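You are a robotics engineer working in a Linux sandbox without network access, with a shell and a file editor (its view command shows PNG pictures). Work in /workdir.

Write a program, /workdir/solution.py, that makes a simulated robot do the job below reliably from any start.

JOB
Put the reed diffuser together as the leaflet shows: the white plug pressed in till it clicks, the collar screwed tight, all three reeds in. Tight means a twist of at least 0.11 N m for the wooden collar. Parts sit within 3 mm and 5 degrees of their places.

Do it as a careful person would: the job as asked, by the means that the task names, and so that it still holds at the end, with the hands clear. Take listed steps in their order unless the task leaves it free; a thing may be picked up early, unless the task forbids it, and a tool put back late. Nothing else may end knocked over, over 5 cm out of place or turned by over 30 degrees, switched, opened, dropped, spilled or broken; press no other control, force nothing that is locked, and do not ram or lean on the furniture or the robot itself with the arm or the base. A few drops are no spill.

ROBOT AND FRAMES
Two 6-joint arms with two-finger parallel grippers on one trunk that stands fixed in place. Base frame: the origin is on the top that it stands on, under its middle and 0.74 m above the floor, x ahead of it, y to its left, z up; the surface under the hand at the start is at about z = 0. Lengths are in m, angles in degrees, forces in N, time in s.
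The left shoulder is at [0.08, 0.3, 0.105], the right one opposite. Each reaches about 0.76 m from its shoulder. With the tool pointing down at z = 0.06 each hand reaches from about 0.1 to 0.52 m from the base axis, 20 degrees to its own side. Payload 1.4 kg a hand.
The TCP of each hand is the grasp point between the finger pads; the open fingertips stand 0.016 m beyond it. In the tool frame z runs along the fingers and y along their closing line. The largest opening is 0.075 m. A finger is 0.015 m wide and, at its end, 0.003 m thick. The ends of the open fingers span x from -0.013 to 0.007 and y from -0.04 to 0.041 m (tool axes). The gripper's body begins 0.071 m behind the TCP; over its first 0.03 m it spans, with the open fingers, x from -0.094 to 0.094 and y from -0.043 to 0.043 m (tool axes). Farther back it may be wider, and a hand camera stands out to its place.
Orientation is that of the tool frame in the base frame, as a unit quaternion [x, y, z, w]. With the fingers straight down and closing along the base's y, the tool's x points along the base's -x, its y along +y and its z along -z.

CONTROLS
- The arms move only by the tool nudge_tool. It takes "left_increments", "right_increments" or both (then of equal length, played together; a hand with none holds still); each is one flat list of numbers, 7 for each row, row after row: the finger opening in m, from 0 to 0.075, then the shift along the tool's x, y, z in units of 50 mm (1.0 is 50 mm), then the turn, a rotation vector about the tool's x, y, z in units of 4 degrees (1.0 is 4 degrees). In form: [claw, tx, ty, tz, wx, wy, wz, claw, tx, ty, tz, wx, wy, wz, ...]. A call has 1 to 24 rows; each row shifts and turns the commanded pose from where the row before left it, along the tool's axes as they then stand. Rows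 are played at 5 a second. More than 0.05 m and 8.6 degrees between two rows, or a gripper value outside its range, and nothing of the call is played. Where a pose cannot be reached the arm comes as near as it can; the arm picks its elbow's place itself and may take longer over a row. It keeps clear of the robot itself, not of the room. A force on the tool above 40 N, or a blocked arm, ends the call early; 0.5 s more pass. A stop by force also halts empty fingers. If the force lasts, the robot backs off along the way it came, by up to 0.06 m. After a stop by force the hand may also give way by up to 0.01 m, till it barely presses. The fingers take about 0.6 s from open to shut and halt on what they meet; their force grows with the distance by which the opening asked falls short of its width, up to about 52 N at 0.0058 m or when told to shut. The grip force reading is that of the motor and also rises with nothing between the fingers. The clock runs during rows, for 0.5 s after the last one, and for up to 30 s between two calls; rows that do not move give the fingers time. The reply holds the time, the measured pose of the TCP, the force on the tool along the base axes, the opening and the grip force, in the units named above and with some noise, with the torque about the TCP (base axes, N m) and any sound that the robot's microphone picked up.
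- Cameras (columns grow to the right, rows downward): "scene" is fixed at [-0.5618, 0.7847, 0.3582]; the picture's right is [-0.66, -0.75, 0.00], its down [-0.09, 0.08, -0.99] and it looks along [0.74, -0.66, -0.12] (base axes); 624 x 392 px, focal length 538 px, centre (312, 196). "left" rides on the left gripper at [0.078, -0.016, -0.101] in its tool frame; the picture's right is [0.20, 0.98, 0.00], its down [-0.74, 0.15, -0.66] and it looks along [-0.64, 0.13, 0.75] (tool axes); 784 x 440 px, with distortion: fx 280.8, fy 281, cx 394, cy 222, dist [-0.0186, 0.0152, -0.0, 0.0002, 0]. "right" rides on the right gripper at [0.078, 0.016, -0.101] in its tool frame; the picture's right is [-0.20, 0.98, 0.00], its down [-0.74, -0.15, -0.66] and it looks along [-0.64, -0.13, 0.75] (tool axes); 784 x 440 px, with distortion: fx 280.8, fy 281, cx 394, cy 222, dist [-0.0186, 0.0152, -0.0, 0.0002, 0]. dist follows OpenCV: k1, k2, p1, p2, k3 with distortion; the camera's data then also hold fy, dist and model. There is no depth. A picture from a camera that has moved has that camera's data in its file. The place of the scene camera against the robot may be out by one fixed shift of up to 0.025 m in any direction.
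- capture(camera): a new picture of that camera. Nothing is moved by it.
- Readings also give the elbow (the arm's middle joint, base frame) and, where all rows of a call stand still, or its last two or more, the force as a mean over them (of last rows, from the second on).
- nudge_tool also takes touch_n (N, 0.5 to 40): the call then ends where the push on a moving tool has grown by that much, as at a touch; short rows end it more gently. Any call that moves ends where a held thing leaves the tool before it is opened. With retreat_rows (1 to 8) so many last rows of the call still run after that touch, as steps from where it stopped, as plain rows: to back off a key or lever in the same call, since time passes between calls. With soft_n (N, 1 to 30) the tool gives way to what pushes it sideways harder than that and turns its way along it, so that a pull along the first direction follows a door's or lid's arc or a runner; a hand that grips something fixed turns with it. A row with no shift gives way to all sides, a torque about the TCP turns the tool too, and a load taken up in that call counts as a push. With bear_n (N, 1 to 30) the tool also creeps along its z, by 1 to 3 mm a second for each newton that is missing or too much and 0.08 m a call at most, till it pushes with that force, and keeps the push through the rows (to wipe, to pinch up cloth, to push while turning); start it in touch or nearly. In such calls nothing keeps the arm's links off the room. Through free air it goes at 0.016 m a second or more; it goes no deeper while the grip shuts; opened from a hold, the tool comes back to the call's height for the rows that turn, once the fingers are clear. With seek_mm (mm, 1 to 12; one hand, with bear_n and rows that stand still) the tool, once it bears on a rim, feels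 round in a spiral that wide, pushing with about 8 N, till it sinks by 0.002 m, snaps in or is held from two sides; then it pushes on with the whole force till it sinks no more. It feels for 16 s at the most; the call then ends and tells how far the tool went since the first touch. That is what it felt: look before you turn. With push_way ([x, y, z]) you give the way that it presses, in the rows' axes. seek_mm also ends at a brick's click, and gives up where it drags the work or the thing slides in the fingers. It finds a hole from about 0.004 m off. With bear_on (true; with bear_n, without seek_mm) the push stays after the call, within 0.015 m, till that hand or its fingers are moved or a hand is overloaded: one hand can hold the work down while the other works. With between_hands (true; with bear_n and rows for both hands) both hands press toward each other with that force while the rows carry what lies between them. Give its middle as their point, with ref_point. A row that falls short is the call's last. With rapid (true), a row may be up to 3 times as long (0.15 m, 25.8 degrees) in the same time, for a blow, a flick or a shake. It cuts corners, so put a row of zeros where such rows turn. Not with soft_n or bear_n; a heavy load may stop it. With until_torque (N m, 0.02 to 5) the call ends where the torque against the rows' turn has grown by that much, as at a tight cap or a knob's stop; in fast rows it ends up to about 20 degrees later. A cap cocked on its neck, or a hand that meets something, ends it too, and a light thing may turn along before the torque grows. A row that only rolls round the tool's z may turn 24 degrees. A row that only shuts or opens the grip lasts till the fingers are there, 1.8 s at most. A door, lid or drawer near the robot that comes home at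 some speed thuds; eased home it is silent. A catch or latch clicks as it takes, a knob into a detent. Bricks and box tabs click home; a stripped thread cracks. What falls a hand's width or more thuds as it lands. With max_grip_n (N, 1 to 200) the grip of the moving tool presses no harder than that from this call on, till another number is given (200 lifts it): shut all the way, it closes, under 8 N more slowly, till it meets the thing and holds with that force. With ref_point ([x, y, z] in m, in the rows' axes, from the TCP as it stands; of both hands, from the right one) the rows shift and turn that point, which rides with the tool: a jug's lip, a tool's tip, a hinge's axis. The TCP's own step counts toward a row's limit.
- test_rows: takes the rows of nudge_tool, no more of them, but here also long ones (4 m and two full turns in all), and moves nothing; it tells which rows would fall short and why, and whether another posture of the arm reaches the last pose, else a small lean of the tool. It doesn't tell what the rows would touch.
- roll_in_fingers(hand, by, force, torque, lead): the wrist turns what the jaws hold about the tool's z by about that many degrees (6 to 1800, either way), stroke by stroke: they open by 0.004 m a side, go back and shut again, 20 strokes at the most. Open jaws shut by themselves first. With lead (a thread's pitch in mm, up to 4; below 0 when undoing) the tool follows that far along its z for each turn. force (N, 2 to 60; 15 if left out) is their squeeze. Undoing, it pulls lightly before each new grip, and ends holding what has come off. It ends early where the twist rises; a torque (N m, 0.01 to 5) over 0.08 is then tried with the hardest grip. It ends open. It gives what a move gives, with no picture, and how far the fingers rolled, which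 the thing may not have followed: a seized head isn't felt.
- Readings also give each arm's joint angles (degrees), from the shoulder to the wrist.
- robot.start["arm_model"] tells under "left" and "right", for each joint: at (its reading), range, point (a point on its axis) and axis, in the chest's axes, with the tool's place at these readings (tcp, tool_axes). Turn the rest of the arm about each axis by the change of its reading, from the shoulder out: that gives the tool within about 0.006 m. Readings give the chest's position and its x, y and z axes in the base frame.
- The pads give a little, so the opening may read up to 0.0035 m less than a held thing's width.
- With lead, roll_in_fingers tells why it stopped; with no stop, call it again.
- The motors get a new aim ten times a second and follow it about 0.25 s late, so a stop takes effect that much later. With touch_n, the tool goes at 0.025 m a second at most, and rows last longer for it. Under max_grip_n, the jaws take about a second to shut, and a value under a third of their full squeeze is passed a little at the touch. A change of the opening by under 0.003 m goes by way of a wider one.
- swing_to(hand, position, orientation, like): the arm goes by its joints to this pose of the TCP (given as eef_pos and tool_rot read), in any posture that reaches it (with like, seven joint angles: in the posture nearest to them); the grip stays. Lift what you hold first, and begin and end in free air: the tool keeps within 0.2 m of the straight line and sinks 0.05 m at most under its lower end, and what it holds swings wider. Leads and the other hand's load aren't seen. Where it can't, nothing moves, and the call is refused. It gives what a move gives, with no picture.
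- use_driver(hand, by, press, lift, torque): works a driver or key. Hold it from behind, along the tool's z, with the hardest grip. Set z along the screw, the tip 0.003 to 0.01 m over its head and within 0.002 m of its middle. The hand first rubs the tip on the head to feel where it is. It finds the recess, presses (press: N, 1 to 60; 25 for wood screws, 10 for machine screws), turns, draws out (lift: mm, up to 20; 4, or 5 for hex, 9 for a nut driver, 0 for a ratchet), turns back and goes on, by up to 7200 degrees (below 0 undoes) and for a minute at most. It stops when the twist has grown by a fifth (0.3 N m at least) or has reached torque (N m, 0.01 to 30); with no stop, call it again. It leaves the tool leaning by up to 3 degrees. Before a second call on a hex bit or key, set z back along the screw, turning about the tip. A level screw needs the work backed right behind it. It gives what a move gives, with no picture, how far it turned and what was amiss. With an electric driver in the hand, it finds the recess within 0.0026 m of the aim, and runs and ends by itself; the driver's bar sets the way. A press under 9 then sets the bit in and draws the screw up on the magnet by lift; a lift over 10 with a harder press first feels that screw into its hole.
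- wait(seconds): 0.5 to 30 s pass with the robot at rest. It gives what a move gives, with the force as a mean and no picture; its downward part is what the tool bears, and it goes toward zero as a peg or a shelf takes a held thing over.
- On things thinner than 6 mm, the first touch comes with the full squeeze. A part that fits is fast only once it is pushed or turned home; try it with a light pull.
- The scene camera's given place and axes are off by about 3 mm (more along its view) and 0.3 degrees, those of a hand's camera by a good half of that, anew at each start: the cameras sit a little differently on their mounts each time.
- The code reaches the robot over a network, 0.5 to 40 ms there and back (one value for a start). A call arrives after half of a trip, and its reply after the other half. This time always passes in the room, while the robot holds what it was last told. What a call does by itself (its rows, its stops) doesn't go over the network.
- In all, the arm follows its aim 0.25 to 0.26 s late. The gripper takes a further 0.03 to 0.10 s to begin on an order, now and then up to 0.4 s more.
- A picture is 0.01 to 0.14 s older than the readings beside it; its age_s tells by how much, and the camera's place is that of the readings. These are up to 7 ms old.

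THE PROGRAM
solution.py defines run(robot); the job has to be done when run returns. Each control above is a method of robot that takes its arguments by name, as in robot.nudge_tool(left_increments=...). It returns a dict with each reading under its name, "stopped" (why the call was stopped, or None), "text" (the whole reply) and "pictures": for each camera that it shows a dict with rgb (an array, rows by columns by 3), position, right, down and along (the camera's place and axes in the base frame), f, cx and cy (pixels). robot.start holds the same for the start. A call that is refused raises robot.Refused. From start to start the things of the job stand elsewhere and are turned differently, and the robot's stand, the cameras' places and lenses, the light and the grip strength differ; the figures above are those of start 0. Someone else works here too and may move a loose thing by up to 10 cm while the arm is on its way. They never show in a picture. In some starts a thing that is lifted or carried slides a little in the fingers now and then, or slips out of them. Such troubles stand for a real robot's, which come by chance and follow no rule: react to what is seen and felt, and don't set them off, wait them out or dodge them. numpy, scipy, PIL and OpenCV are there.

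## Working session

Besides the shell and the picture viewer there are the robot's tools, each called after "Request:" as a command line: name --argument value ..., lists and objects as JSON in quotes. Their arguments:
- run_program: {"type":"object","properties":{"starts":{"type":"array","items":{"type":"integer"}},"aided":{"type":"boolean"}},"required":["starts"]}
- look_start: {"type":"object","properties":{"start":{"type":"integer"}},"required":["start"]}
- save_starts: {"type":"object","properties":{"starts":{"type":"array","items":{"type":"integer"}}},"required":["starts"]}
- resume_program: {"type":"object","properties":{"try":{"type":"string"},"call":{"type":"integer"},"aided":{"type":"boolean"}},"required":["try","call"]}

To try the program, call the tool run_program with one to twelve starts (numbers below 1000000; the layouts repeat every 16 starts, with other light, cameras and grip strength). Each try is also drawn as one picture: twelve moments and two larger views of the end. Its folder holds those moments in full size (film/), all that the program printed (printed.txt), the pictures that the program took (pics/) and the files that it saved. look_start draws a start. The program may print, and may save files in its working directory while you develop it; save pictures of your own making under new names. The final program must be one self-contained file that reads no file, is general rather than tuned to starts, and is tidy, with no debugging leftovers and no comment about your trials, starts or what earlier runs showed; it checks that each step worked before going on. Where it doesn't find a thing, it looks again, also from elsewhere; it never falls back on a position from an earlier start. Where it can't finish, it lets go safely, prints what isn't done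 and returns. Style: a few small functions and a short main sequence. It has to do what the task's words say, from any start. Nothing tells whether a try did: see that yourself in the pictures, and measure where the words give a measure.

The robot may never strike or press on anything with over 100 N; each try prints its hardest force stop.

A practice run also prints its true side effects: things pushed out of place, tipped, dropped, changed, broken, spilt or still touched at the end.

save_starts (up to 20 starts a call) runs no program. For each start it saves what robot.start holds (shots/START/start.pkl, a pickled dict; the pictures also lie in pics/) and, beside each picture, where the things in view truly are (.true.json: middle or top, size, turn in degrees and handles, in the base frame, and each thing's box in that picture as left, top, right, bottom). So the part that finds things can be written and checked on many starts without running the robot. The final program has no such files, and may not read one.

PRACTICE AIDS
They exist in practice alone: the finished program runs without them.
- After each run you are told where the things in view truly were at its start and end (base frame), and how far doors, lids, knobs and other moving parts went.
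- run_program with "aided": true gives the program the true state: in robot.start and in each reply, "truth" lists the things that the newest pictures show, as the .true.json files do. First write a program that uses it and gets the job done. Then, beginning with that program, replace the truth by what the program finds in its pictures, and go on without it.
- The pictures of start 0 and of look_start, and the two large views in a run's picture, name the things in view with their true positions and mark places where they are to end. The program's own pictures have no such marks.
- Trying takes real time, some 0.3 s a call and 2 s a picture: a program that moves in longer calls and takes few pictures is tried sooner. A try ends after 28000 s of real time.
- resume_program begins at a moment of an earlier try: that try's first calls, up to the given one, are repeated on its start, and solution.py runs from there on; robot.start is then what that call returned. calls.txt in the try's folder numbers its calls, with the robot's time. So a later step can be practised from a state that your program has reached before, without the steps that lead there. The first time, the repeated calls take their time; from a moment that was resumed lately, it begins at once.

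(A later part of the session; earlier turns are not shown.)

```bash
cd /workdir && cat src/f_fit.py src/g_find.py
```

```text
# ---------------------------------------------------------------- laying the parts onto pictures

def best_step(misses, x, weight):
    """One Gauss-Newton step for unknowns that are scaled by how well they were known before."""
    miss = misses(x)
    slopes = np.array([misses(x + step) - miss for step in np.eye(len(x)) * 1e-3]).T / 1e-3
    return x - np.linalg.solve(slopes.T * weight @ slopes + np.eye(len(x)), slopes.T * weight @ miss + x)


def crosswise(along):
    return unit(along)[..., ::-1] * [1, -1]


class Shape:
    """A round part as tubes (inner radius, outer radius, bottom, top) and the circles (radius, z) that show as
    edges, in mm. Its frame lies in the middle of its top face. It is held at a depth under that face, with the
    fingertips that far past its axis. On its side it rests with that tilt."""

    def __init__(self, tubes, circles, depth=0, past=0, lying=90):
        self.tubes, self.circles = np.array(tubes) / 1000, np.array(circles) / 1000
        self.radius, self.height = self.tubes[:, 1].max(), -self.tubes[:, 2].min()
        self.depth, self.past, self.lying = depth / 1000, past / 1000, lying

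    def rods(self, pose):
        return [(carry(pose, UP * bottom), carry(pose, UP * top), radius) for _, radius, bottom, top in self.tubes]

    def balls(self, pose):
        return [[*self.middle(pose), np.hypot(self.radius, self.height / 2)]]

    def corners(self, pose):
        ring = around(np.arange(0, 360, 20))
        return carry(pose, np.vstack([ring * tube[1] + UP * z for tube in self.tubes for z in tube[2:]]))

    def middle(self, pose):
        return carry(pose, -UP * self.height / 2)

    def seen_in(self, views, pose):
        """The views that show a fair share of the part, the nearest first."""
        views = [view for view in views if view.shows(self.corners(pose)).mean() > 0.2]
        return sorted(views, key=lambda view: np.linalg.norm(view.origin - self.middle(pose)))

    def edges(self, eye):
        """The points of its edges that can be seen from a place in its own frame, and their directions."""
        outward = around(np.arange(0, 360, 7.5))
        points = [outward * radius + UP * z for radius, z in self.circles]
        tangents = [np.cross(UP, outward)] * len(self.circles)
        for _, radius, bottom, top in self.tubes:
            if np.hypot(*eye[:2]) > 2 * radius:
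                heights = np.arange(bottom + 0.002, top - 0.001, 0.002)
                for angle in np.arctan2(eye[1], eye[0]) + np.array([1, -1]) * np.arccos(radius / np.hypot(*eye[:2])):
                    points.append(radius * around(np.degrees(angle)) + UP * heights[:, None])
                    tangents.append(np.tile(UP, (len(heights), 1)))
        points, tangents = np.vstack(points), np.vstack(tangents)
        seen = ~self.hides(points, eye)
        return points[seen], tangents[seen]

    def hides(self, points, eye):
        steps = points[:, None] + unit(eye - points)[:, None] * np.geomspace(0.0004, 0.05, 24)[:, None]
        radius, z = np.hypot(steps[..., 0], steps[..., 1]), steps[..., 2]
        return np.any([((radius > inner) & (radius < outer - 1e-5) & (z > bottom) & (z < top)).any(1)
                       for inner, outer, bottom, top in self.tubes], axis=0)

    def evidence(self, view, pixels, normals):
        """How much these pixels look like an edge across the normals."""
        return np.linalg.norm(view.colours(pixels + normals) - view.colours(pixels - normals), axis=-1)

    def outline(self, view, pose):
        """The edge points in view, their pixels and their normals."""
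        points, tangents = self.edges(carry(np.linalg.inv(pose), view.origin))
        shown = view.shows(carry(pose, points))
        points, tangents = points[shown], tangents[shown]
        pixels = view.project(carry(pose, points))
        return points, pixels, crosswise(view.project(carry(pose, points + 1e-4 * tangents)) - pixels)

    def slide(self, views, pose, reach):
        """Tries the part, turned as it is, at all places within this reach (x, y, z). Returns the best and its merit."""
        offsets = np.array(list(itertools.product(*(np.linspace(-r, r, 2 * round(r / 0.0015) + 1) for r in reach))))
        total, count, middle = np.zeros(len(offsets)), 20, self.middle(pose)
        for view in views:
            _, pixels, normals = (column[::2] for column in self.outline(view, pose))
            moves, which = np.unique((view.project(middle + offsets) - view.project(middle)).round() @ [1, 1j], return_inverse=True)
            probes = pixels + np.c_[moves.real, moves.imag][:, None]
            total, count = total + np.clip(self.evidence(view, probes, normals), 0, 0.1).sum(1)[which], count + len(pixels)
        return shift(offsets[total.argmax()]) @ pose, total.max() / count

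    def trace(self, view, pose, reach):
        """For the edge points in view: the point, the pixel of the best edge near it, its normal and its evidence."""
        points, pixels, normals = self.outline(view, pose)
        offsets = np.arange(-2 * reach, 2 * reach + 0.01, 0.25 if reach < 2 else 0.5)
        probes = pixels[:, None] + normals[:, None] * offsets[:, None]
        strength = sum(self.evidence(view, probes + side * crosswise(normals)[:, None], normals[:, None]) for side in (-1, 0, 1)) / 3
        padded = np.pad(strength, ((0, 0), (1, 1)), constant_values=9)
        strength = strength * ((strength >= padded[:, :-2]) & (strength >= padded[:, 2:]))
        best = (np.minimum(strength, 0.1 + strength / 4) * np.exp(-(offsets / reach) ** 2 / 2)).argmax(1)
        return points, pixels + normals * offsets[best, None], normals, strength[np.arange(len(best)), best]

    def fit(self, views, pose, spread):
        """Lays the part's edges onto those in the pictures. Spread is how well its place (m) and its lean (degrees)
        are known. Returns the pose and the share of its edges that were found."""
        spread, x, pivot = np.array(spread), np.zeros(5), shift(self.middle(pose))

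        def posed(x):
            lean = pose[:3, :2] @ (x * spread)[3:]
            return pivot @ shift((x * spread)[:3], lean) @ shift(-pivot[:3, 3]) @ pose

        def misses(x):
            now = posed(x)
            return np.concatenate([((view.project(carry(now, points)) - pixels) * normals).sum(1)
                                   for view, points, pixels, normals, _ in traces])

        views = self.seen_in(views, pose)
        for reach in (3, 2, 1.5, 1, 1):
            traces = [(view, *self.trace(view, posed(x), reach)) for view in views]
            strength = np.concatenate([[]] + [trace[4] for trace in traces])
            if len(strength) < 12:
                return pose, 0.0
            for _ in range(2):
                x = best_step(misses, x, np.clip(strength / 0.1, 0, 1) ** 2 / (reach ** 2 + 4 * misses(x) ** 2))
        return posed(x), np.mean((abs(misses(x)) < 1) * np.clip(strength / 0.06, 0, 1))

    def agreement(self, views, pose):
        """The share of the part's edges that the nearest views show, when each may be a little out."""
        return np.mean([self.fit([view], pose, (0.002, 0.002, 0.002, 0.1, 0.1))[1] for view in self.seen_in(views, pose)[:8]] or [0.0])


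class Glass(Shape):
    """The bottle, of which only the rim shows, as a thin dark line."""

    def corners(self, pose):
        return carry(pose, self.edges(UP)[0])

    def middle(self, pose):
        return pose[:3, 3]

    def edges(self, eye):
        outward = around(np.arange(0, 360, 5))
        return outward * self.circles[0, 0], np.cross(UP, outward)

    def evidence(self, view, pixels, normals):
        left, middle, right = (view.colours(pixels + side * normals).mean(-1) for side in (-2, 0, 2))
        return 2 * np.minimum(left, right) - 2 * middle


class Reed(Shape):
    """A thin dark rod."""

    def balls(self, pose):
        return [[*carry(pose, -UP * z), 0.004] for z in np.linspace(0.002, self.height - 0.002, 15)]

    def slide(self, views, pose, reach):
        return pose, 0.0

    def trace(self, view, pose, reach):
        """Like an edge's trace, for the rod's middle line and its two ends."""
        points = -UP * np.linspace(0.03, 0.97, 48)[:, None] * self.height
        points = points[view.shows(carry(pose, points)) & (carry(pose, points)[:, 2] > self.hidden_under(pose))]
        if len(points) < 6:
            return points[:0], np.zeros((0, 2)), np.zeros((0, 2)), np.zeros(0)
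        places = carry(pose, points)
        pixels = view.project(places)
        normals = crosswise(view.project(places + 1e-4 * pose[:3, 2]) - pixels)
        aside = unit(np.cross(pose[:3, 2], places - view.origin)) * self.radius
        half = abs(((view.project(places + aside) - pixels) * normals).sum(1))[:, None]
        offsets = np.linspace(-3 * reach, 3 * reach, 41)

        def gray(aside):
            return view.colours(pixels[:, None] + normals[:, None] * (offsets + aside)[..., None]).mean(-1)
        left, right = gray(-half - 1) - gray(-half + 1), gray(half + 1) - gray(half - 1)
        dark = (2 * np.minimum(left, right) + left + right) / 4
        along, ends = (points[:, 2] - points[0, 2]) / (points[-1, 2] - points[0, 2]), np.arange(len(offsets))
        lines = (ends[:, None, None] * (1 - along) + ends[None, :, None] * along).round().astype(int).reshape(-1, len(points))
        liking = np.minimum(dark, 0.1 + dark / 4) * np.exp(-(offsets / reach) ** 2 / 30)
        line = lines[liking[np.arange(len(points)), lines].sum(1).argmax()]
        near = np.where(abs(ends - line[:, None]) * reach <= 6, dark, -1)
        traces = [(points, pixels + normals * offsets[near.argmax(1), None], normals, near.max(1))]
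        traces += [self.trace_end(view, pose, end, way) for end, way in ((0 * UP, UP), (-UP * self.height, -UP)) if reach < 3]
        return [np.concatenate(column) for column in zip(*traces)]

    def fit(self, views, pose, spread):
        pose, quality = super().fit(views, pose, spread)
        excess = self.excess(views, pose)
        return super().fit(views, pose @ shift(-UP * excess), spread) if abs(excess) > 0.006 else (pose, quality)

    def excess(self, views, pose):
        """How far the rod's colour goes on past its lower end; 0 where that does not show."""
        steps = np.arange(-0.05, 0.04, 0.001)
        places, votes = carry(pose, -UP * (self.height + steps[:, None])), 0 * steps
        for view in views:
            colours, shown = view.colours(view.project(places)), view.shows(places)
            if shown[:10].all() and self.is_black(view, pose, colours[:10]).all():
                votes += shown * np.where(np.linalg.norm(colours - colours[:10].mean(0), axis=1) < 0.08, 1, -3)
        last = np.cumsum(votes).argmax()
        return steps[last] if places[:, 2].min() > self.hidden_under(pose) and votes[last + 1:last + 5].sum() < 0 < votes[last] else 0.0

    def agreement(self, views, pose):
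        """The share of the rod that is black in nearly all views, of which it takes three."""
        traces = [(view, self.trace(view, pose, 3)) for view in self.seen_in(views, pose)[:10]]
        shares = [np.mean(self.is_black(view, pose, view.colours(pixels)) & (strength > 0.04))
                  for view, (_, pixels, _, strength) in traces if len(pixels)]
        return sorted(shares)[len(shares) // 5] if len(shares) >= 3 else 0.0

    def is_black(self, view, pose, colours):
        """Which of these colours are dark enough for the rod; from afar, blur makes it paler."""
        return colours.max(-1) < 0.43 + 0.4 * np.linalg.norm(self.middle(pose) - view.origin)

    def hidden_under(self, pose):
        """The height up to which a standing reed may be hidden in its socket."""
        return 0.045 if tilt_of(pose) < 10 else -1.0

    def trace_end(self, view, pose, end, outward):
        """The end lies where the colour stops being that of the rod."""
        sight = end - carry(np.linalg.inv(pose), view.origin)
        end = end + unit(sight * LEVEL) * self.radius * np.sign(-sight @ outward)
        places = carry(pose, end + outward * np.arange(-0.018, 0.01, 0.0002)[:, None])
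        pixels = view.project(places)
        colours = view.colours(pixels)
        unlike = np.minimum(np.linalg.norm(colours - np.median(colours[:40], axis=0), axis=1), 0.16)
        last = np.cumsum(0.08 - unlike).argmax()
        usable = view.shows(places).all() and places[:, 2].min() > self.hidden_under(pose) and 30 < last < len(places) - 5
        return [np.repeat([value], 4 * usable, axis=0) for value in (end, pixels[last], unit(pixels[-1] - pixels[0]), 0.1)]

    def corners(self, pose):
        return carry(pose, np.vstack([around(np.arange(0, 360, 90)) * self.radius - UP * z for z in np.linspace(0, self.height, 15)]))


PLUG = Shape([(9.5, 14.7, -8, 0), (9.5, 11.9, -20, -8)], [(14.7, 0), (9.5, 0), (14.7, -8), (11.9, -20), (9.5, -20)], depth=4, past=3, lying=73)
COLLAR = Shape([(10.8, 21.3, -4, 0), (17.5, 21.3, -28.5, -4)], [(21.3, 0), (10.8, 0), (21.3, -28.5), (17.5, -28.5)], depth=10, past=8)
BOTTLE = Glass([(12, 15, -18, 0), (0, 29, -100, -18)], [(13.2, 0)])
REED = Reed([(0, 2.5, -175, 0)], [], depth=45, past=10)


# ---------------------------------------------------------------- finding things on the table

CELL = 0.002
GRID = np.stack(np.meshgrid(np.arange(-0.1, 0.66, CELL), np.arange(-0.56, 0.56, CELL), [0.0], indexing="ij"), -1)[:, :, 0]
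BOARD_HEIGHT = 0.009
SURE = {PLUG: 0.66, COLLAR: 0.66, BOTTLE: 0.5, REED: 0.83}  # the share of a part's edges that has to be found in a search
SEEN = {PLUG: 0.53, COLLAR: 0.53, BOTTLE: 0.32, REED: 0.4}  # the same where the part is expected


def overlay(views, z, likeness):
    """A plan of the level plane at this height: the mean of a likeness over the views that show each place."""
    total, count = 0.0, 1.0
    for view in views:
        pixels = view.project(GRID + UP * z).astype(np.float32)
        shown = cv2.remap(view.free, pixels, None, cv2.INTER_LINEAR) > 0.99
        total = total + shown * likeness(view, lambda image: cv2.remap(image, pixels, None, cv2.INTER_LINEAR))
        count = count + shown
    return (total / count).astype(np.float32)


def standing_out(image, kind, size):
    return cv2.morphologyEx(image, kind, np.ones((size, size)))


def small_and_white(view, plan):
    return np.minimum(standing_out(plan(view.tones.min(2)), cv2.MORPH_TOPHAT, 17), 0.2)


def blueness(view, plan):
    """Blue against red, where the table has 1."""
    red, _, blue = cv2.split(plan(view.tones))
    ratio, table = blue / (red + 0.01), (red > 0.45) & (GRID[..., 0] > 0) & (GRID[..., 0] < 0.42)
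    return ratio / np.percentile(ratio[table], 35) if table.sum() > 100 else 0 * ratio


def small_and_brown(view, plan):
    return np.minimum(standing_out(plan(view.tones[..., 1]), cv2.MORPH_BLACKHAT, 33), 0.25) * (blueness(view, plan) < 1.27)


def thin_and_dark(view, plan):
    return plan(np.minimum(standing_out(view.tones.mean(2), cv2.MORPH_BLACKHAT, 5), 0.1))


def like_paper(view, plan):
    return (abs(blueness(view, plan) - 1.35) < 0.17) & (plan(view.tones[..., 0]) > 0.5)


def like_board(view, plan):
    return (blueness(view, plan) > 1.3) & (plan(view.tones[..., 2]) > 0.35)


def ring(outer, inner=-1.0):
    """A kernel that takes the mean over a ring or a disc."""
    steps = np.arange(-16, 17) * CELL
    radius = np.hypot(steps[:, None], steps)
    weights = np.clip((outer - radius) / CELL + 0.5, 0, 1) - np.clip((inner - radius) / CELL + 0.5, 0, 1)
    return weights / weights.sum()


LOOKS = {PLUG: (small_and_white, 2 * ring(0.015) - ring(0.025)),
         COLLAR: (small_and_brown, 2 * ring(0.021) - ring(0.03)),
         BOTTLE: (thin_and_dark, ring(0.0147, 0.0117) - ring(0.019, 0.008))}


def spots(views, shape, z, allowed, count):
    """The places at this height that look most like the part."""
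    likeness, kernel = LOOKS[shape]
    response = cv2.filter2D(overlay(views, z, likeness), -1, kernel) * allowed
    best = response.max()
    for _ in range(count):
        spot = GRID[np.unravel_index(response.argmax(), response.shape)]
        if response.max() > 0.5 * best > 0:
            yield spot + UP * z
        response[np.linalg.norm(GRID - spot, axis=2) < 0.03] = 0


def resting_poses(shape, spot):
    """The ways in which a part may lie there: upright, askew, upside down or on its side."""
    headings = {0: [0], 16: range(0, 360, 60), 180: [0], shape.lying: range(0, 360, 30)}
    return [shift(spot) @ turn("z", heading) @ turn("y", tilt) @ shift(UP * shape.height / 2) for tilt in headings for heading in headings[tilt]]


def come_to_rest(shape, pose):
    """The pose set exactly onto the table or a board, if it is nearly there."""
    lowest = shape.corners(pose)[:, 2].min()
    sinking = lowest - BOARD_HEIGHT * (lowest > BOARD_HEIGHT / 2)
    return shift(-UP * sinking) @ pose if abs(sinking) < 0.005 else pose


def best_fit(views, shape, guesses, reach, lean):
    """The best fit from any of these first guesses, whose places may be out by this reach and axes by this lean."""
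    views = shape.seen_in(views, guesses[0])[:8]
    rough = sorted((shape.slide(views[:5], guess, reach) for guess in guesses), key=lambda fit: -fit[1])
    fits = [shape.fit(views, pose, (*np.minimum(reach, 0.003) + 1e-5, *np.broadcast_to(lean, 2))) for pose, _ in rough[:3]]
    return max(fits, key=lambda fit: fit[1])


def find_leaflet(views):
    """The leaflet's pose, from the front edge of its foot."""
    paper, steps, best = overlay(views, 0.006, like_paper), np.arange(-125, 126) * CELL, (-np.inf, None)
    for yaw in range(-30, 31, 2):
        ahead, aside = (steps[:, None] * axis[0] + steps * axis[1] for axis in around(np.array([yaw, yaw + 90])))
        inside = (ahead > 0) & (ahead < 0.02) & (abs(aside) < 0.21)
        outside = (abs(ahead) < 0.02) & (abs(aside) < 0.24) & ~inside
        response = cv2.filter2D(paper, -1, (inside * 1.0 - outside) / inside.sum(), borderType=cv2.BORDER_CONSTANT)
        if response.max() > best[0]:
            foot = GRID[np.unravel_index(response.argmax(), response.shape)]
            best = response.max(), shift(foot) @ turn("z", yaw) @ shift([0.0945, 0, 0])
    return best[1]


def dark_voxels(views):
    """The places over the table that lie on a thin black line in most of the views that show them."""
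    places = np.stack(np.meshgrid(np.arange(0, 0.54, 0.004), np.arange(-0.5, 0.5, 0.004), np.arange(0.003, 0.19, 0.005)), -1)
    places = places.reshape(-1, 3).astype(np.float32)
    hits, misses = np.zeros((2, len(places)))
    for view in views:
        gray = view.tones.max(2)
        lines = (standing_out(gray, cv2.MORPH_BLACKHAT, 15) > 0.3 * gray + 0.03).astype(np.uint8)
        pixels = view.project(places)
        hit = sample(cv2.dilate(lines, np.ones((3, 3))).astype(np.float32), pixels) > 0.5
        shown = sample(view.free * (cv2.blur(gray, (21, 21)) > 0.4), pixels) > 0.99
        hits, misses = hits + (shown & hit), misses + (shown & ~hit)
        places, hits, misses = (column[misses < 3] for column in (places, hits, misses))
    return places[(hits >= 3) & (hits > 2.5 * misses)].astype(float)


def rows_of_voxels(places):
    """Reed poses along straight rows of voxels, the longest first."""
    for _ in range(10):
        if len(places) < 12:
            return
        rows, apart = [], cdist(places, places)
        pairs = np.argwhere((apart > 0.05) & (apart < REED.height))
        for a, b in RANDOM.permutation(pairs)[:1500]:
            way = unit(places[b] - places[a])
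            along = (places - (places[a] + places[b]) / 2) @ way
            near = (np.linalg.norm(np.cross(places - places[a], way), axis=1) < 0.004) & (abs(along) < 0.14)
            rows.append((len(np.unique(along[near] // 0.007)), near))
        length, near = max(rows, key=lambda row: row[0], default=(0, None))
        if length < 8:
            return
        centre = places[near].mean(0)
        way = np.linalg.svd(places[near] - centre)[2][0]
        way = way * np.sign(way[2] + 1e-9)
        yield stood_along(centre + way * ((places[near] - centre) @ way).max(), way)
        places = places[distance_to_rods(places, [(centre - way * 0.17, centre + way * 0.17, 0.014)]) > 0]


def open_table(room, points):
    """Which of these points lie over the table, away from the robot and the leaflet."""
    upper_arms = [(*balls_of(arm, arm.joints(), OPEN)[0][[-6, -1]], 0.05) for arm in room.arms]
    return ((points[:, 0] > -0.03) & (points[:, 0] < 0.58) & (abs(points[:, 1]) < 0.5)
            & (room.distance_to_leaflet(points) > 0.008) & (distance_to_rods(points, STAND + upper_arms) > 0.003))


def find_part(room, views, shape, heights, upright=False, riders=()):
    """The pose of a round part whose middle is at about one of these heights, or None. Riders are blocks that stand on it."""
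    allowed, fits = open_table(room, GRID.reshape(-1, 3)).reshape(GRID.shape[:2]), []
    for z in heights:
        for spot in spots(views, shape, z, allowed, 4):
            if sum(view.shows(spot) for view in views) >= 3 and not any(quality > SURE[shape] + 0.15 for _, quality in fits):
                standing = shift(spot - shape.middle(np.eye(4)))
                guesses, reach, lean = ([standing], 0.002, 0.1) if upright else (resting_poses(shape, spot), 0.007, 8)
                pose, _ = best_fit(views, shape, guesses, (0.012, 0.012, reach), lean)
                fits.append((pose, shape.agreement([view.without(*(block + pose[:3, 3] for block in riders)) for view in views], pose)))
    pose, quality = max(fits, key=lambda fit: fit[1], default=(None, 0))
    return come_to_rest(shape, pose) if quality > SURE[shape] else None


def in_its_socket(pose):
    """The reed set to the height that its socket gives it, if it stands, or else the table."""
    return pose @ shift(UP * (BOARD_HEIGHT + REED.height - pose[2, 3])) if tilt_of(pose) < 10 else come_to_rest(REED, pose)


def find_reeds(room, views):
    """The poses of the reeds that are not in the bottle, the surest first."""
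    places = dark_voxels(views)
    places = places[open_table(room, places)]
    if room.collar.fitted:
        places = places[(np.linalg.norm((places - room.bottle.middle()) * LEVEL, axis=1) > 0.035) | (places[:, 2] < 0.02)]
    poses = [in_its_socket(best_fit(views, REED, [in_its_socket(guess)], (0.005,) * 3, 5)[0]) for guess in rows_of_voxels(places)]
    resting = [pose for pose in poses if -0.006 < REED.corners(pose)[:, 2].min() < 0.02 and open_table(room, REED.corners(pose)).mean() > 0.7]
    found = []
    for pose, quality in sorted(((pose, REED.agreement(views, pose)) for pose in resting), key=lambda fit: -fit[1]):
        apart = not found or distance_to_rods(REED.corners(pose), [REED.rods(other)[0] for other in found]).mean() > 0.006
        if quality > SURE[REED] and apart:
            found.append(pose)
    return found
```

```bash
cd /workdir && cat src/i_look.py src/j_hand.py
```

```text
# ---------------------------------------------------------------- looking

SURVEY = np.array([[-15.0, -29, 99, 77, 80, -102], [-5, -10, 83, 83, 92, -108], [53, -25, 115, 74, 130, -108],
                   [55, -6, 74, 80, 97, -93], [57, -16, 92, 78, 74, -13], [34, -3, 81, 82, 58, 67],
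                   [39, -1, 90, 76, 62, 99], [35, 16, 41, 83, 51, 101], [-24, -30, 102, 76, 71, 48]])


class Stuck(Exception):
    """The job cannot be finished."""


def get_bearings(room):
    """Lifts the hands, looks the table over from above, calibrates the arms and finds everything."""
    views = [arm.first_view for arm in room.arms]
    for arm in room.arms:
        start = arm.pose()[:3, 3]
        arm.move(tool_pose(start + UP * 0.03, 0, 10), tool_pose(start * LEVEL + [-0.01, 0, 0.27], 0, 35), step=0.03)
        arm.swing(PARK)
    for arm in room.arms:
        for q in SURVEY:
            arm.swing(q)
            views.append(arm.look())
        arm.swing(PARK)
    calibrate(room.arms, views)
    room.leaflet, room.boards = find_leaflet(views), overlay(views, BOARD_HEIGHT, like_board) > 0.4
    missed = [thing for thing in (room.plug, room.collar, room.bottle, room.reeds[0]) if not locate(room, thing, views)]
    for thing in missed:
        search(room, thing, views)


def look_from(room, arm, postures):
    """The views from those of these postures that the arm can get to."""
    views, postures = [], list(postures)
    arm.opening = OPEN
    while postures:
        postures.sort(key=lambda q: abs(q - arm.joints()).sum())
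        if route := route_to(room, arm, postures.pop(0)):
            arm.follow(route)
            views.append(arm.look())
    return views


def look_with_free_hands(room, postures_for):
    views = []
    for arm in room.arms:
        if not arm.held:
            views += look_from(room, arm, postures_for(arm))
            travel(room, arm, PARK)
    return views


def look_around(room, point):
    count = 4 if any(arm.held for arm in room.arms) else 3
    return look_with_free_hands(room, lambda arm: lookouts(room, arm, viewpoints(room, arm, column(point, (0, 0), 0.05), (30, 80), 0.26), count))


def search(room, thing, views=(), thorough=False):
    """Looks for a thing near its last place, then over the whole table, then into the table's corners.
    A thorough search does not stop before it has seen the whole table."""
    places = [] if thing.pose is None else [thing.middle() * LEVEL + UP * 0.04]
    places += [None, [0.2, 0.4, 0], [0.2, -0.4, 0], [0.1, 0, 0], [0.42, 0.2, 0], [0.42, -0.2, 0]]
    for place in places:
        views = [*views, *(look_with_free_hands(room, lambda arm: SURVEY) if place is None else look_around(room, np.array(place)))]
        thorough = thorough and place is not None
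        if not thorough and locate(room, thing, views):
            return
    raise Stuck(f"the {thing.name} cannot be found")


def locate(room, thing, views):
    """Notes where a thing is, if these views show it."""
    if thing is room.bottle:
        return locate_bottle(room, views)
    if thing.shape is REED:
        loose, found = [reed for reed in room.reeds if not reed.fitted], find_reeds(room, views)
        for reed, pose in zip(loose, found if len(found) >= len(loose) else ()):
            reed.pose = pose
            if tilt_of(pose) < 10:
                room.sockets.append((carry(pose, -UP * 0.185), carry(pose, -UP * 0.145), 0.009))
        return len(found) >= len(loose)
    pose = find_part(room, views, thing.shape, (thing.shape.height * 0.75, 0.115))
    thing.pose = thing.pose if pose is None else pose
    return pose is not None


def locate_bottle(room, views):
    """The bottle is told by its head, or by the next part if that has fallen onto it."""
    head, riders = room.head(), [corners - room.collar.pose[:3, 3] for corners in fitted_reeds(room)]
    pose = find_part(room, views, head.shape, [head.shape.middle(shift(UP * room.head_top()))[2]], True, riders)
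    if pose is None and head is not room.collar:
        shape = PLUG if head is room.bottle else COLLAR
        fallen = find_part(room, views, shape, [0.115])
        pose = None if fallen is None else shift(shape.middle(fallen))
    if pose is not None:
        room.note_head(pose)
    return pose is not None


def fitted_reeds(room):
    """The corners of what stands out of the bottle."""
    corners = [REED.corners(reed.pose) for reed in room.reeds if reed.fitted]
    return [points[points[:, 2] > PLUG_TOP - 0.012] for points in corners]


def from_two_sides(eyes, point, least=0.3):
    ways = [unit((eye - point) * LEVEL) for eye in eyes]
    return any(abs(np.cross(a, b)[2]) > least for a, b in itertools.combinations(ways, 2))


def align_on_head(room, views, hidden=()):
    """Finds the bottle's head anew and turns each view till it shows the head exactly there."""
    head, aligned = room.head(), []
    clear = [view.without(*hidden, *fitted_reeds(room)) for view in views]
    pose, _ = best_fit(clear, head.shape, [head.pose], (0.008, 0.008, 0.0), 0.1)
    for view, part in zip(views, clear):
        seen, quality = best_fit([part], head.shape, [pose], (0.003, 0.003, 0.001), 0.1)
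        if quality > SEEN[head.shape] and len(head.shape.outline(part, seen)[0]) >= 24:
            view = copy.copy(view)
            twist = np.degrees(np.cross(unit(pose[:3, 3] - view.origin), unit(seen[:3, 3] - view.origin)))
            view.pose = shift(view.origin, -twist) @ shift(-view.origin) @ view.pose
            aligned.append(view)
    if not from_two_sides([view.origin for view in aligned], pose[:3, 3]):
        raise Setback("the bottle is not seen where it was")
    room.note_head(pose)
    return aligned


def inspect(room):
    """Close views of the bottle's head from above and from several sides."""
    points, count = column(room.head().pose[:3, 3], (0.015, -0.02, 0.06), 0.02), 3 if any(arm.held for arm in room.arms) else 2
    return align_on_head(room, look_with_free_hands(room, lambda arm: lookouts(room, arm, viewpoints(room, arm, points, (48, 72)), count)))


def rib_heading(room, views):
    """The heading of one of the plug's three ribs, which show light through the collar's hole."""
    pose = room.collar.pose
    points = (around(np.arange(0, 360, 2))[:, None] * np.arange(0.002, 0.0086, 0.0005)[:, None] - UP * (COLLAR_TOP - PLUG_TOP + 0.003)).reshape(-1, 3)
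    total, count = 0.0, 0.01
    for view in views:
        shown = view.without(*fitted_reeds(room)).shows(carry(pose, points)) & ~COLLAR.hides(points, view.origin - pose[:3, 3])
        light = view.colours(view.project(carry(pose, points))).min(-1)
        total, count = total + shown * (light - (light * shown).sum() / (shown.sum() + 0.01)), count + shown
    light = total.reshape(3, 60, -1).sum((0, 2)) / np.reshape(count, (3, 60, -1)).sum((0, 2))
    ridge = sum(np.roll(light, step) for step in range(-3, 4)) / 7 - (np.roll(light, 12) + np.roll(light, -12)) / 2
    return 2.0 * ridge.argmax()


def reed_merit(view, top, others):
    """For each pixel, how much it speaks for a reed over the collar that is none of the others."""
    wood = np.median(view.colours(view.project(top + 0.016 * around(SPINS)))[:, 0])
    unexplained = np.ones(view.free.shape, np.uint8)
    for pose in others:
        corners = carry(pose, column(0 * UP, (0, 0, -0.075), REED.radius + 0.0007))
        cv2.fillConvexPoly(unexplained, cv2.convexHull(np.int32(view.project(corners) * 16)), 0, shift=4)
    return np.where(view.tones.max(2) < 0.8 * wood, unexplained, np.float32(-4)) * view.free


def standing_reeds(views, top, sectors):
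    """The poses of the reeds that stand in the plug, however they lean, by the numbers of their sectors."""
    steps = np.linspace(-0.27, 0.27, 25)
    slopes = np.array([[x, y, 1] for x, y in itertools.product(steps, steps) if np.hypot(x, y) < 0.275])
    feet = top - UP * 0.011 + np.vstack([0 * UP, 0.0012 * around(SPINS[::8]), 0.0024 * around(SPINS[::4])])
    lines = np.concatenate(feet[:, None, None] + slopes[:, None] * np.arange(0.013, 0.075, 0.004)[:, None])
    flanks = [np.outer([-0.0015, 0.0015], unit(np.cross(UP, top - view.origin))) for view in views]
    pixels = [[view.project(lines[:, :, None] + sector + flank) for view, flank in zip(views, flanks)] for sector in sectors]
    poses = {}
    for number in [0, 1, 2] * 3:
        poses.pop(number, None)
        merits = np.mean([sample(reed_merit(view, top, poses.values()), probes) for view, probes in zip(views, pixels[number])], axis=(0, 2, 3))
        if merits.max() > 0.18:
            first, last = lines[merits.argmax()][[0, -1]] + sectors[number]
            poses[number] = stood_along(first + unit(last - first) * (REED_TOP - first[2]), last - first)
    return poses


def free_sectors(room):
    """Looks into the collar, notes the reeds in it and returns the level offsets of the sectors that have none."""
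    views = inspect(room)
    sectors = SECTOR_RADIUS * around(rib_heading(room, views) + np.array([60, 180, 300]))
    poses = standing_reeds(views, room.collar.pose[:3, 3], sectors)
    room.reeds.sort(key=lambda reed: (bool(room.holder(reed)), not reed.fitted, np.linalg.norm((reed.middle() - room.bottle.middle()) * LEVEL)))
    for reed, pose in itertools.zip_longest(room.reeds, poses.values()):
        reed.fitted = pose is not None
        reed.pose = pose if reed.fitted else reed.pose
    return [sector for number, sector in enumerate(sectors) if number not in poses]


# ---------------------------------------------------------------- taking, lining up and letting go

CARRY_GRIP, FULL_GRIP = 45, 200
HOVER, ASIDE = 0.014, 0.03  # how far over the bottle's head and beside it a reed's foot comes in


def is_between_fingers(arm, shape):
    return -0.0036 < arm.width() - 2 * shape.radius < 0.002 and arm.width() > 0.001


def check_held(arm):
    if not is_between_fingers(arm, arm.held.shape):
        raise Setback(f"the {arm.held.name} has slipped out")


def sight(arm, thing):
    """Sets the thing's place right by a picture of the hand's own camera. Its height is taken as known, unless the view grazes it."""
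    view = arm.look()
    grazing = abs(unit(thing.pose[:3, 3] - view.origin)[2]) < 0.3
    pose, quality = best_fit([view], thing.shape, [thing.pose], (0.008, 0.008, 0.004 * grazing), 0.5 if tilt_of(thing.pose) < 5 else 2)
    if quality < 0.4:
        raise Setback(f"the {thing.name} is not seen where it was")
    thing.pose = pose


def reach_for(room, arm, thing, tool):
    """Brings the open fingers round a thing, looking at it on the way."""
    grip = np.linalg.inv(thing.pose) @ tool
    arm.set_fingers(opening_for(thing.shape))
    travel(room, arm, arm.solve(backed_off(tool)))
    for back in (0.04, 0.0):
        sight(arm, thing)
        arm.settle(thing.pose @ grip @ shift(-UP * back), tolerance=0.001 + back)


def grip(arm, thing, force):
    """Shuts the fingers on a thing. Returns its pose in the tool frame, as the pads centre and square it."""
    sight(arm, thing)
    if thing.shape is REED and tilt_of(thing.pose) > 80:
        sink(arm, 3, arm.pose()[2, 3] - 0.004, rows=3)
    arm.set_fingers(0.0, max_grip_n=force)
    if not is_between_fingers(arm, thing.shape):
        raise Setback(f"the fingers missed the {thing.name}")
    hold = np.linalg.inv(arm.pose()) @ thing.pose
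    lean = np.degrees(np.arctan2(hold[0, 2], hold[2, 2]))
    return shift(carry(hold, -UP * thing.shape.depth) * [1, 0, 1]) @ turn("y", lean) @ shift(UP * thing.shape.depth)


def pick_up(room, arm, thing, tool):
    reach_for(room, arm, thing, tool)
    arm.hold, arm.held = grip(arm, thing, CARRY_GRIP), thing
    rise(room, arm)
    check_held(arm)


def fetch(room, thing, use):
    """Takes a thing with a grip that suits its use and returns the arm. If there is no such grip, or if the thing
    has given much trouble, it is first laid down anew."""
    thing.tries += 1
    if arm := room.holder(thing):
        if thing.tries % 4 and use(arm, arm.hold) > 0:
            return arm
        set_down(room, arm)
    if thing.tries > 1:
        search(room, thing, thorough=thing.tries > 2)
    arm, tool = choose_pick(room, thing, use)
    if arm:
        pick_up(room, arm, thing, tool)
        return arm
    arm, tool = choose_pick(room, thing, lambda arm, hold: laying_merit(room, arm, thing.shape, hold), least_lean=-30)
    if arm is None:
        raise Stuck(f"there is no grip for the {thing.name}")
    pick_up(room, arm, thing, tool)
    set_down(room, arm)
    raise Setback(f"the {thing.name} had to be laid down for a new grip")


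def set_down(room, arm):
    """Lays what the hand holds onto a bare spot of the table."""
    shape = arm.held.shape
    tool = choose_laying(room, arm, shape, arm.hold)
    if tool is None:
        raise Stuck(f"there is no room to lay the {arm.held.name} down")
    above, high = way_out(tool, shape, arm.hold)
    travel(room, arm, arm.solve(high))
    arm.move(above, shift(UP * 0.012) @ tool, step=0.012)
    sink(arm, 3, tool[2, 3] - 0.015)
    let_go(arm)
    rise(room, arm)


def let_go(arm, gap=0.016):
    if arm.held:
        arm.held.pose = arm.pose() @ arm.hold
    arm.held = None
    arm.set_fingers(min(arm.width() + gap, OPEN))


def way_back(room, arm):
    """The poses that take the hand away from the work. A part leaves the bottle the way it came."""
    tool = arm.aimed_pose()
    if not arm.held:
        return [backed_off(tool)]
    shape, part = arm.held.shape, tool @ arm.hold
    foot = carry(part, -UP * shape.height) - room.head().pose[:3, 3]
    if np.linalg.norm(foot * LEVEL) < 0.025 and foot[2] > -0.08:
        lifted = shift(UP * max(HOVER - foot[2], 0)) @ tool
        return [lifted, shift(unit(foot * LEVEL) * ASIDE * (shape is REED)) @ lifted]
    return way_out(tool, shape, arm.hold) if shape.corners(part)[:, 2].min() < RIM_TOP else []


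def rise(room, arm):
    """Draws the hand back from the work, as far as it can."""
    stops = way_back(room, arm)
    path = [arm.solve(pose) for start, end in zip([arm.aimed_pose(), *stops], stops) for pose in line_between(start, end, 0.012)]
    arm.play(list(itertools.takewhile(lambda q: arm.spare_range(q) > 1, path)))


def sink(arm, force, lowest, rows=8):
    """Lowers the tool till it bears with this force or the TCP is at its lowest."""
    heights = [arm.pose()[2, 3]]
    while len(heights) < 12 and heights[-1] > lowest and (len(heights) < 3 or heights[-2] - heights[-1] > 0.0005):
        arm.bear_down(force, rows)
        arm.relax()
        heights.append(arm.pose()[2, 3])


def measure_hold(room, arm, postures):
    """Measures the held part against the bottle's head, with the own camera and that of the other hand."""
    shape, hand = arm.held.shape, gripper_blocks(arm.pose(), arm.width())
    views = [view.without(*hand) for view in look_from(room, room.other(arm), postures)] + [arm.look()]
    check_held(arm)
    expected = arm.pose() @ arm.hold
    views = [view.without(*fitted_reeds(room)) for view in align_on_head(room, views, [shape.corners(expected)])]
    if not from_two_sides([view.origin for view in shape.seen_in(views, expected)], shape.middle(expected)):
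        raise Setback(f"the {arm.held.name} is hidden")
    pivot = shift(-UP * shape.depth)
    for leans, reach in (([0], 0.003), ([-24, -16, -8, -4, 0, 4, 8, 16, 24], 0.008)):
        guesses = [expected @ pivot @ turn("y", lean) @ np.linalg.inv(pivot) for lean in leans]
        pose, quality = best_fit(views, shape, guesses, (reach,) * 3, (0.5, 2))
        if quality > SEEN[shape] + 0.13 * (len(leans) == 1):
            arm.hold = np.linalg.inv(arm.pose()) @ pose
            return
    raise Setback(f"the {arm.held.name} is not seen in the fingers")


def tool_over(room, arm, spin, offset):
    """The tool pose that holds its part upright with the top at this offset from the bottle's head."""
    return shift(room.head().pose[:3, 3] + offset) @ turn("z", spin) @ np.linalg.inv(arm.hold)


def take_stance(room, arm, offsets):
    """Brings the held part to the first of these offsets, with the hand turned so that the other one can watch.
    Returns the spin and the postures to watch from."""
    shape, top, watcher = arm.held.shape, room.head().pose[:3, 3], room.other(arm)
    eases = stances(room, arm, shape, arm.hold, top + offsets)
    for attempt in range(4):
        spin = easiest_spin(eases)
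        if spin is None:
            break
        eases[abs((SPINS - spin + 180) % 360 - 180) < 30] = 0
        tools = [tool_over(room, arm, spin, offset) for offset in offsets]
        later = [arm.solve(tool) for tool in (*tools, backed_off(tools[-1]))]
        travel(room, arm, later[0])
        points = column(top, (0.03, -0.02, 0.12 - 0.015 * attempt) if shape is REED else (0.015, -0.005, 0.05), 0.02)
        postures = lookouts(room, watcher, viewpoints(room, watcher, points, (15, 55), others=later), 2)
        eyes = [watcher.eye(watcher.tool(q)) for q in postures]
        if (attempt > 1 or eases.max() <= 0) and arm.would_see(tools[0], top):
            eyes.append(arm.eye(tools[0]))
        if from_two_sides(eyes, top, 0.45):
            return spin, postures
    raise Setback(f"the {arm.held.name} cannot be watched over the bottle")


def line_up(room, arm, offsets):
    """Brings the held part upright to the last but one of these offsets from the bottle's head, by way of the first.
    Returns the tool pose that has it exactly there."""
    shape = arm.held.shape
    spin, postures = take_stance(room, arm, offsets)
    for attempt in range(6):
        measure_hold(room, arm, postures)
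        now, hover = arm.pose() @ arm.hold, tool_over(room, arm, spin, offsets[-2])
        miss = carry(hover @ arm.hold, -UP * shape.height) - carry(now, -UP * shape.height)
        if max(np.linalg.norm(miss * [1, 1, 0.3]) / 0.0015, tilt_of(now) / (1.0 if shape is REED else 3.0)) < 1 + 0.2 * attempt:
            return hover
        arm.settle(hover if np.linalg.norm(miss) < 0.008 or tilt_of(now) < 3 else tool_over(room, arm, spin, offsets[0]), step=0.008)
    raise Setback(f"the {arm.held.name} does not come to rest over the bottle")
```

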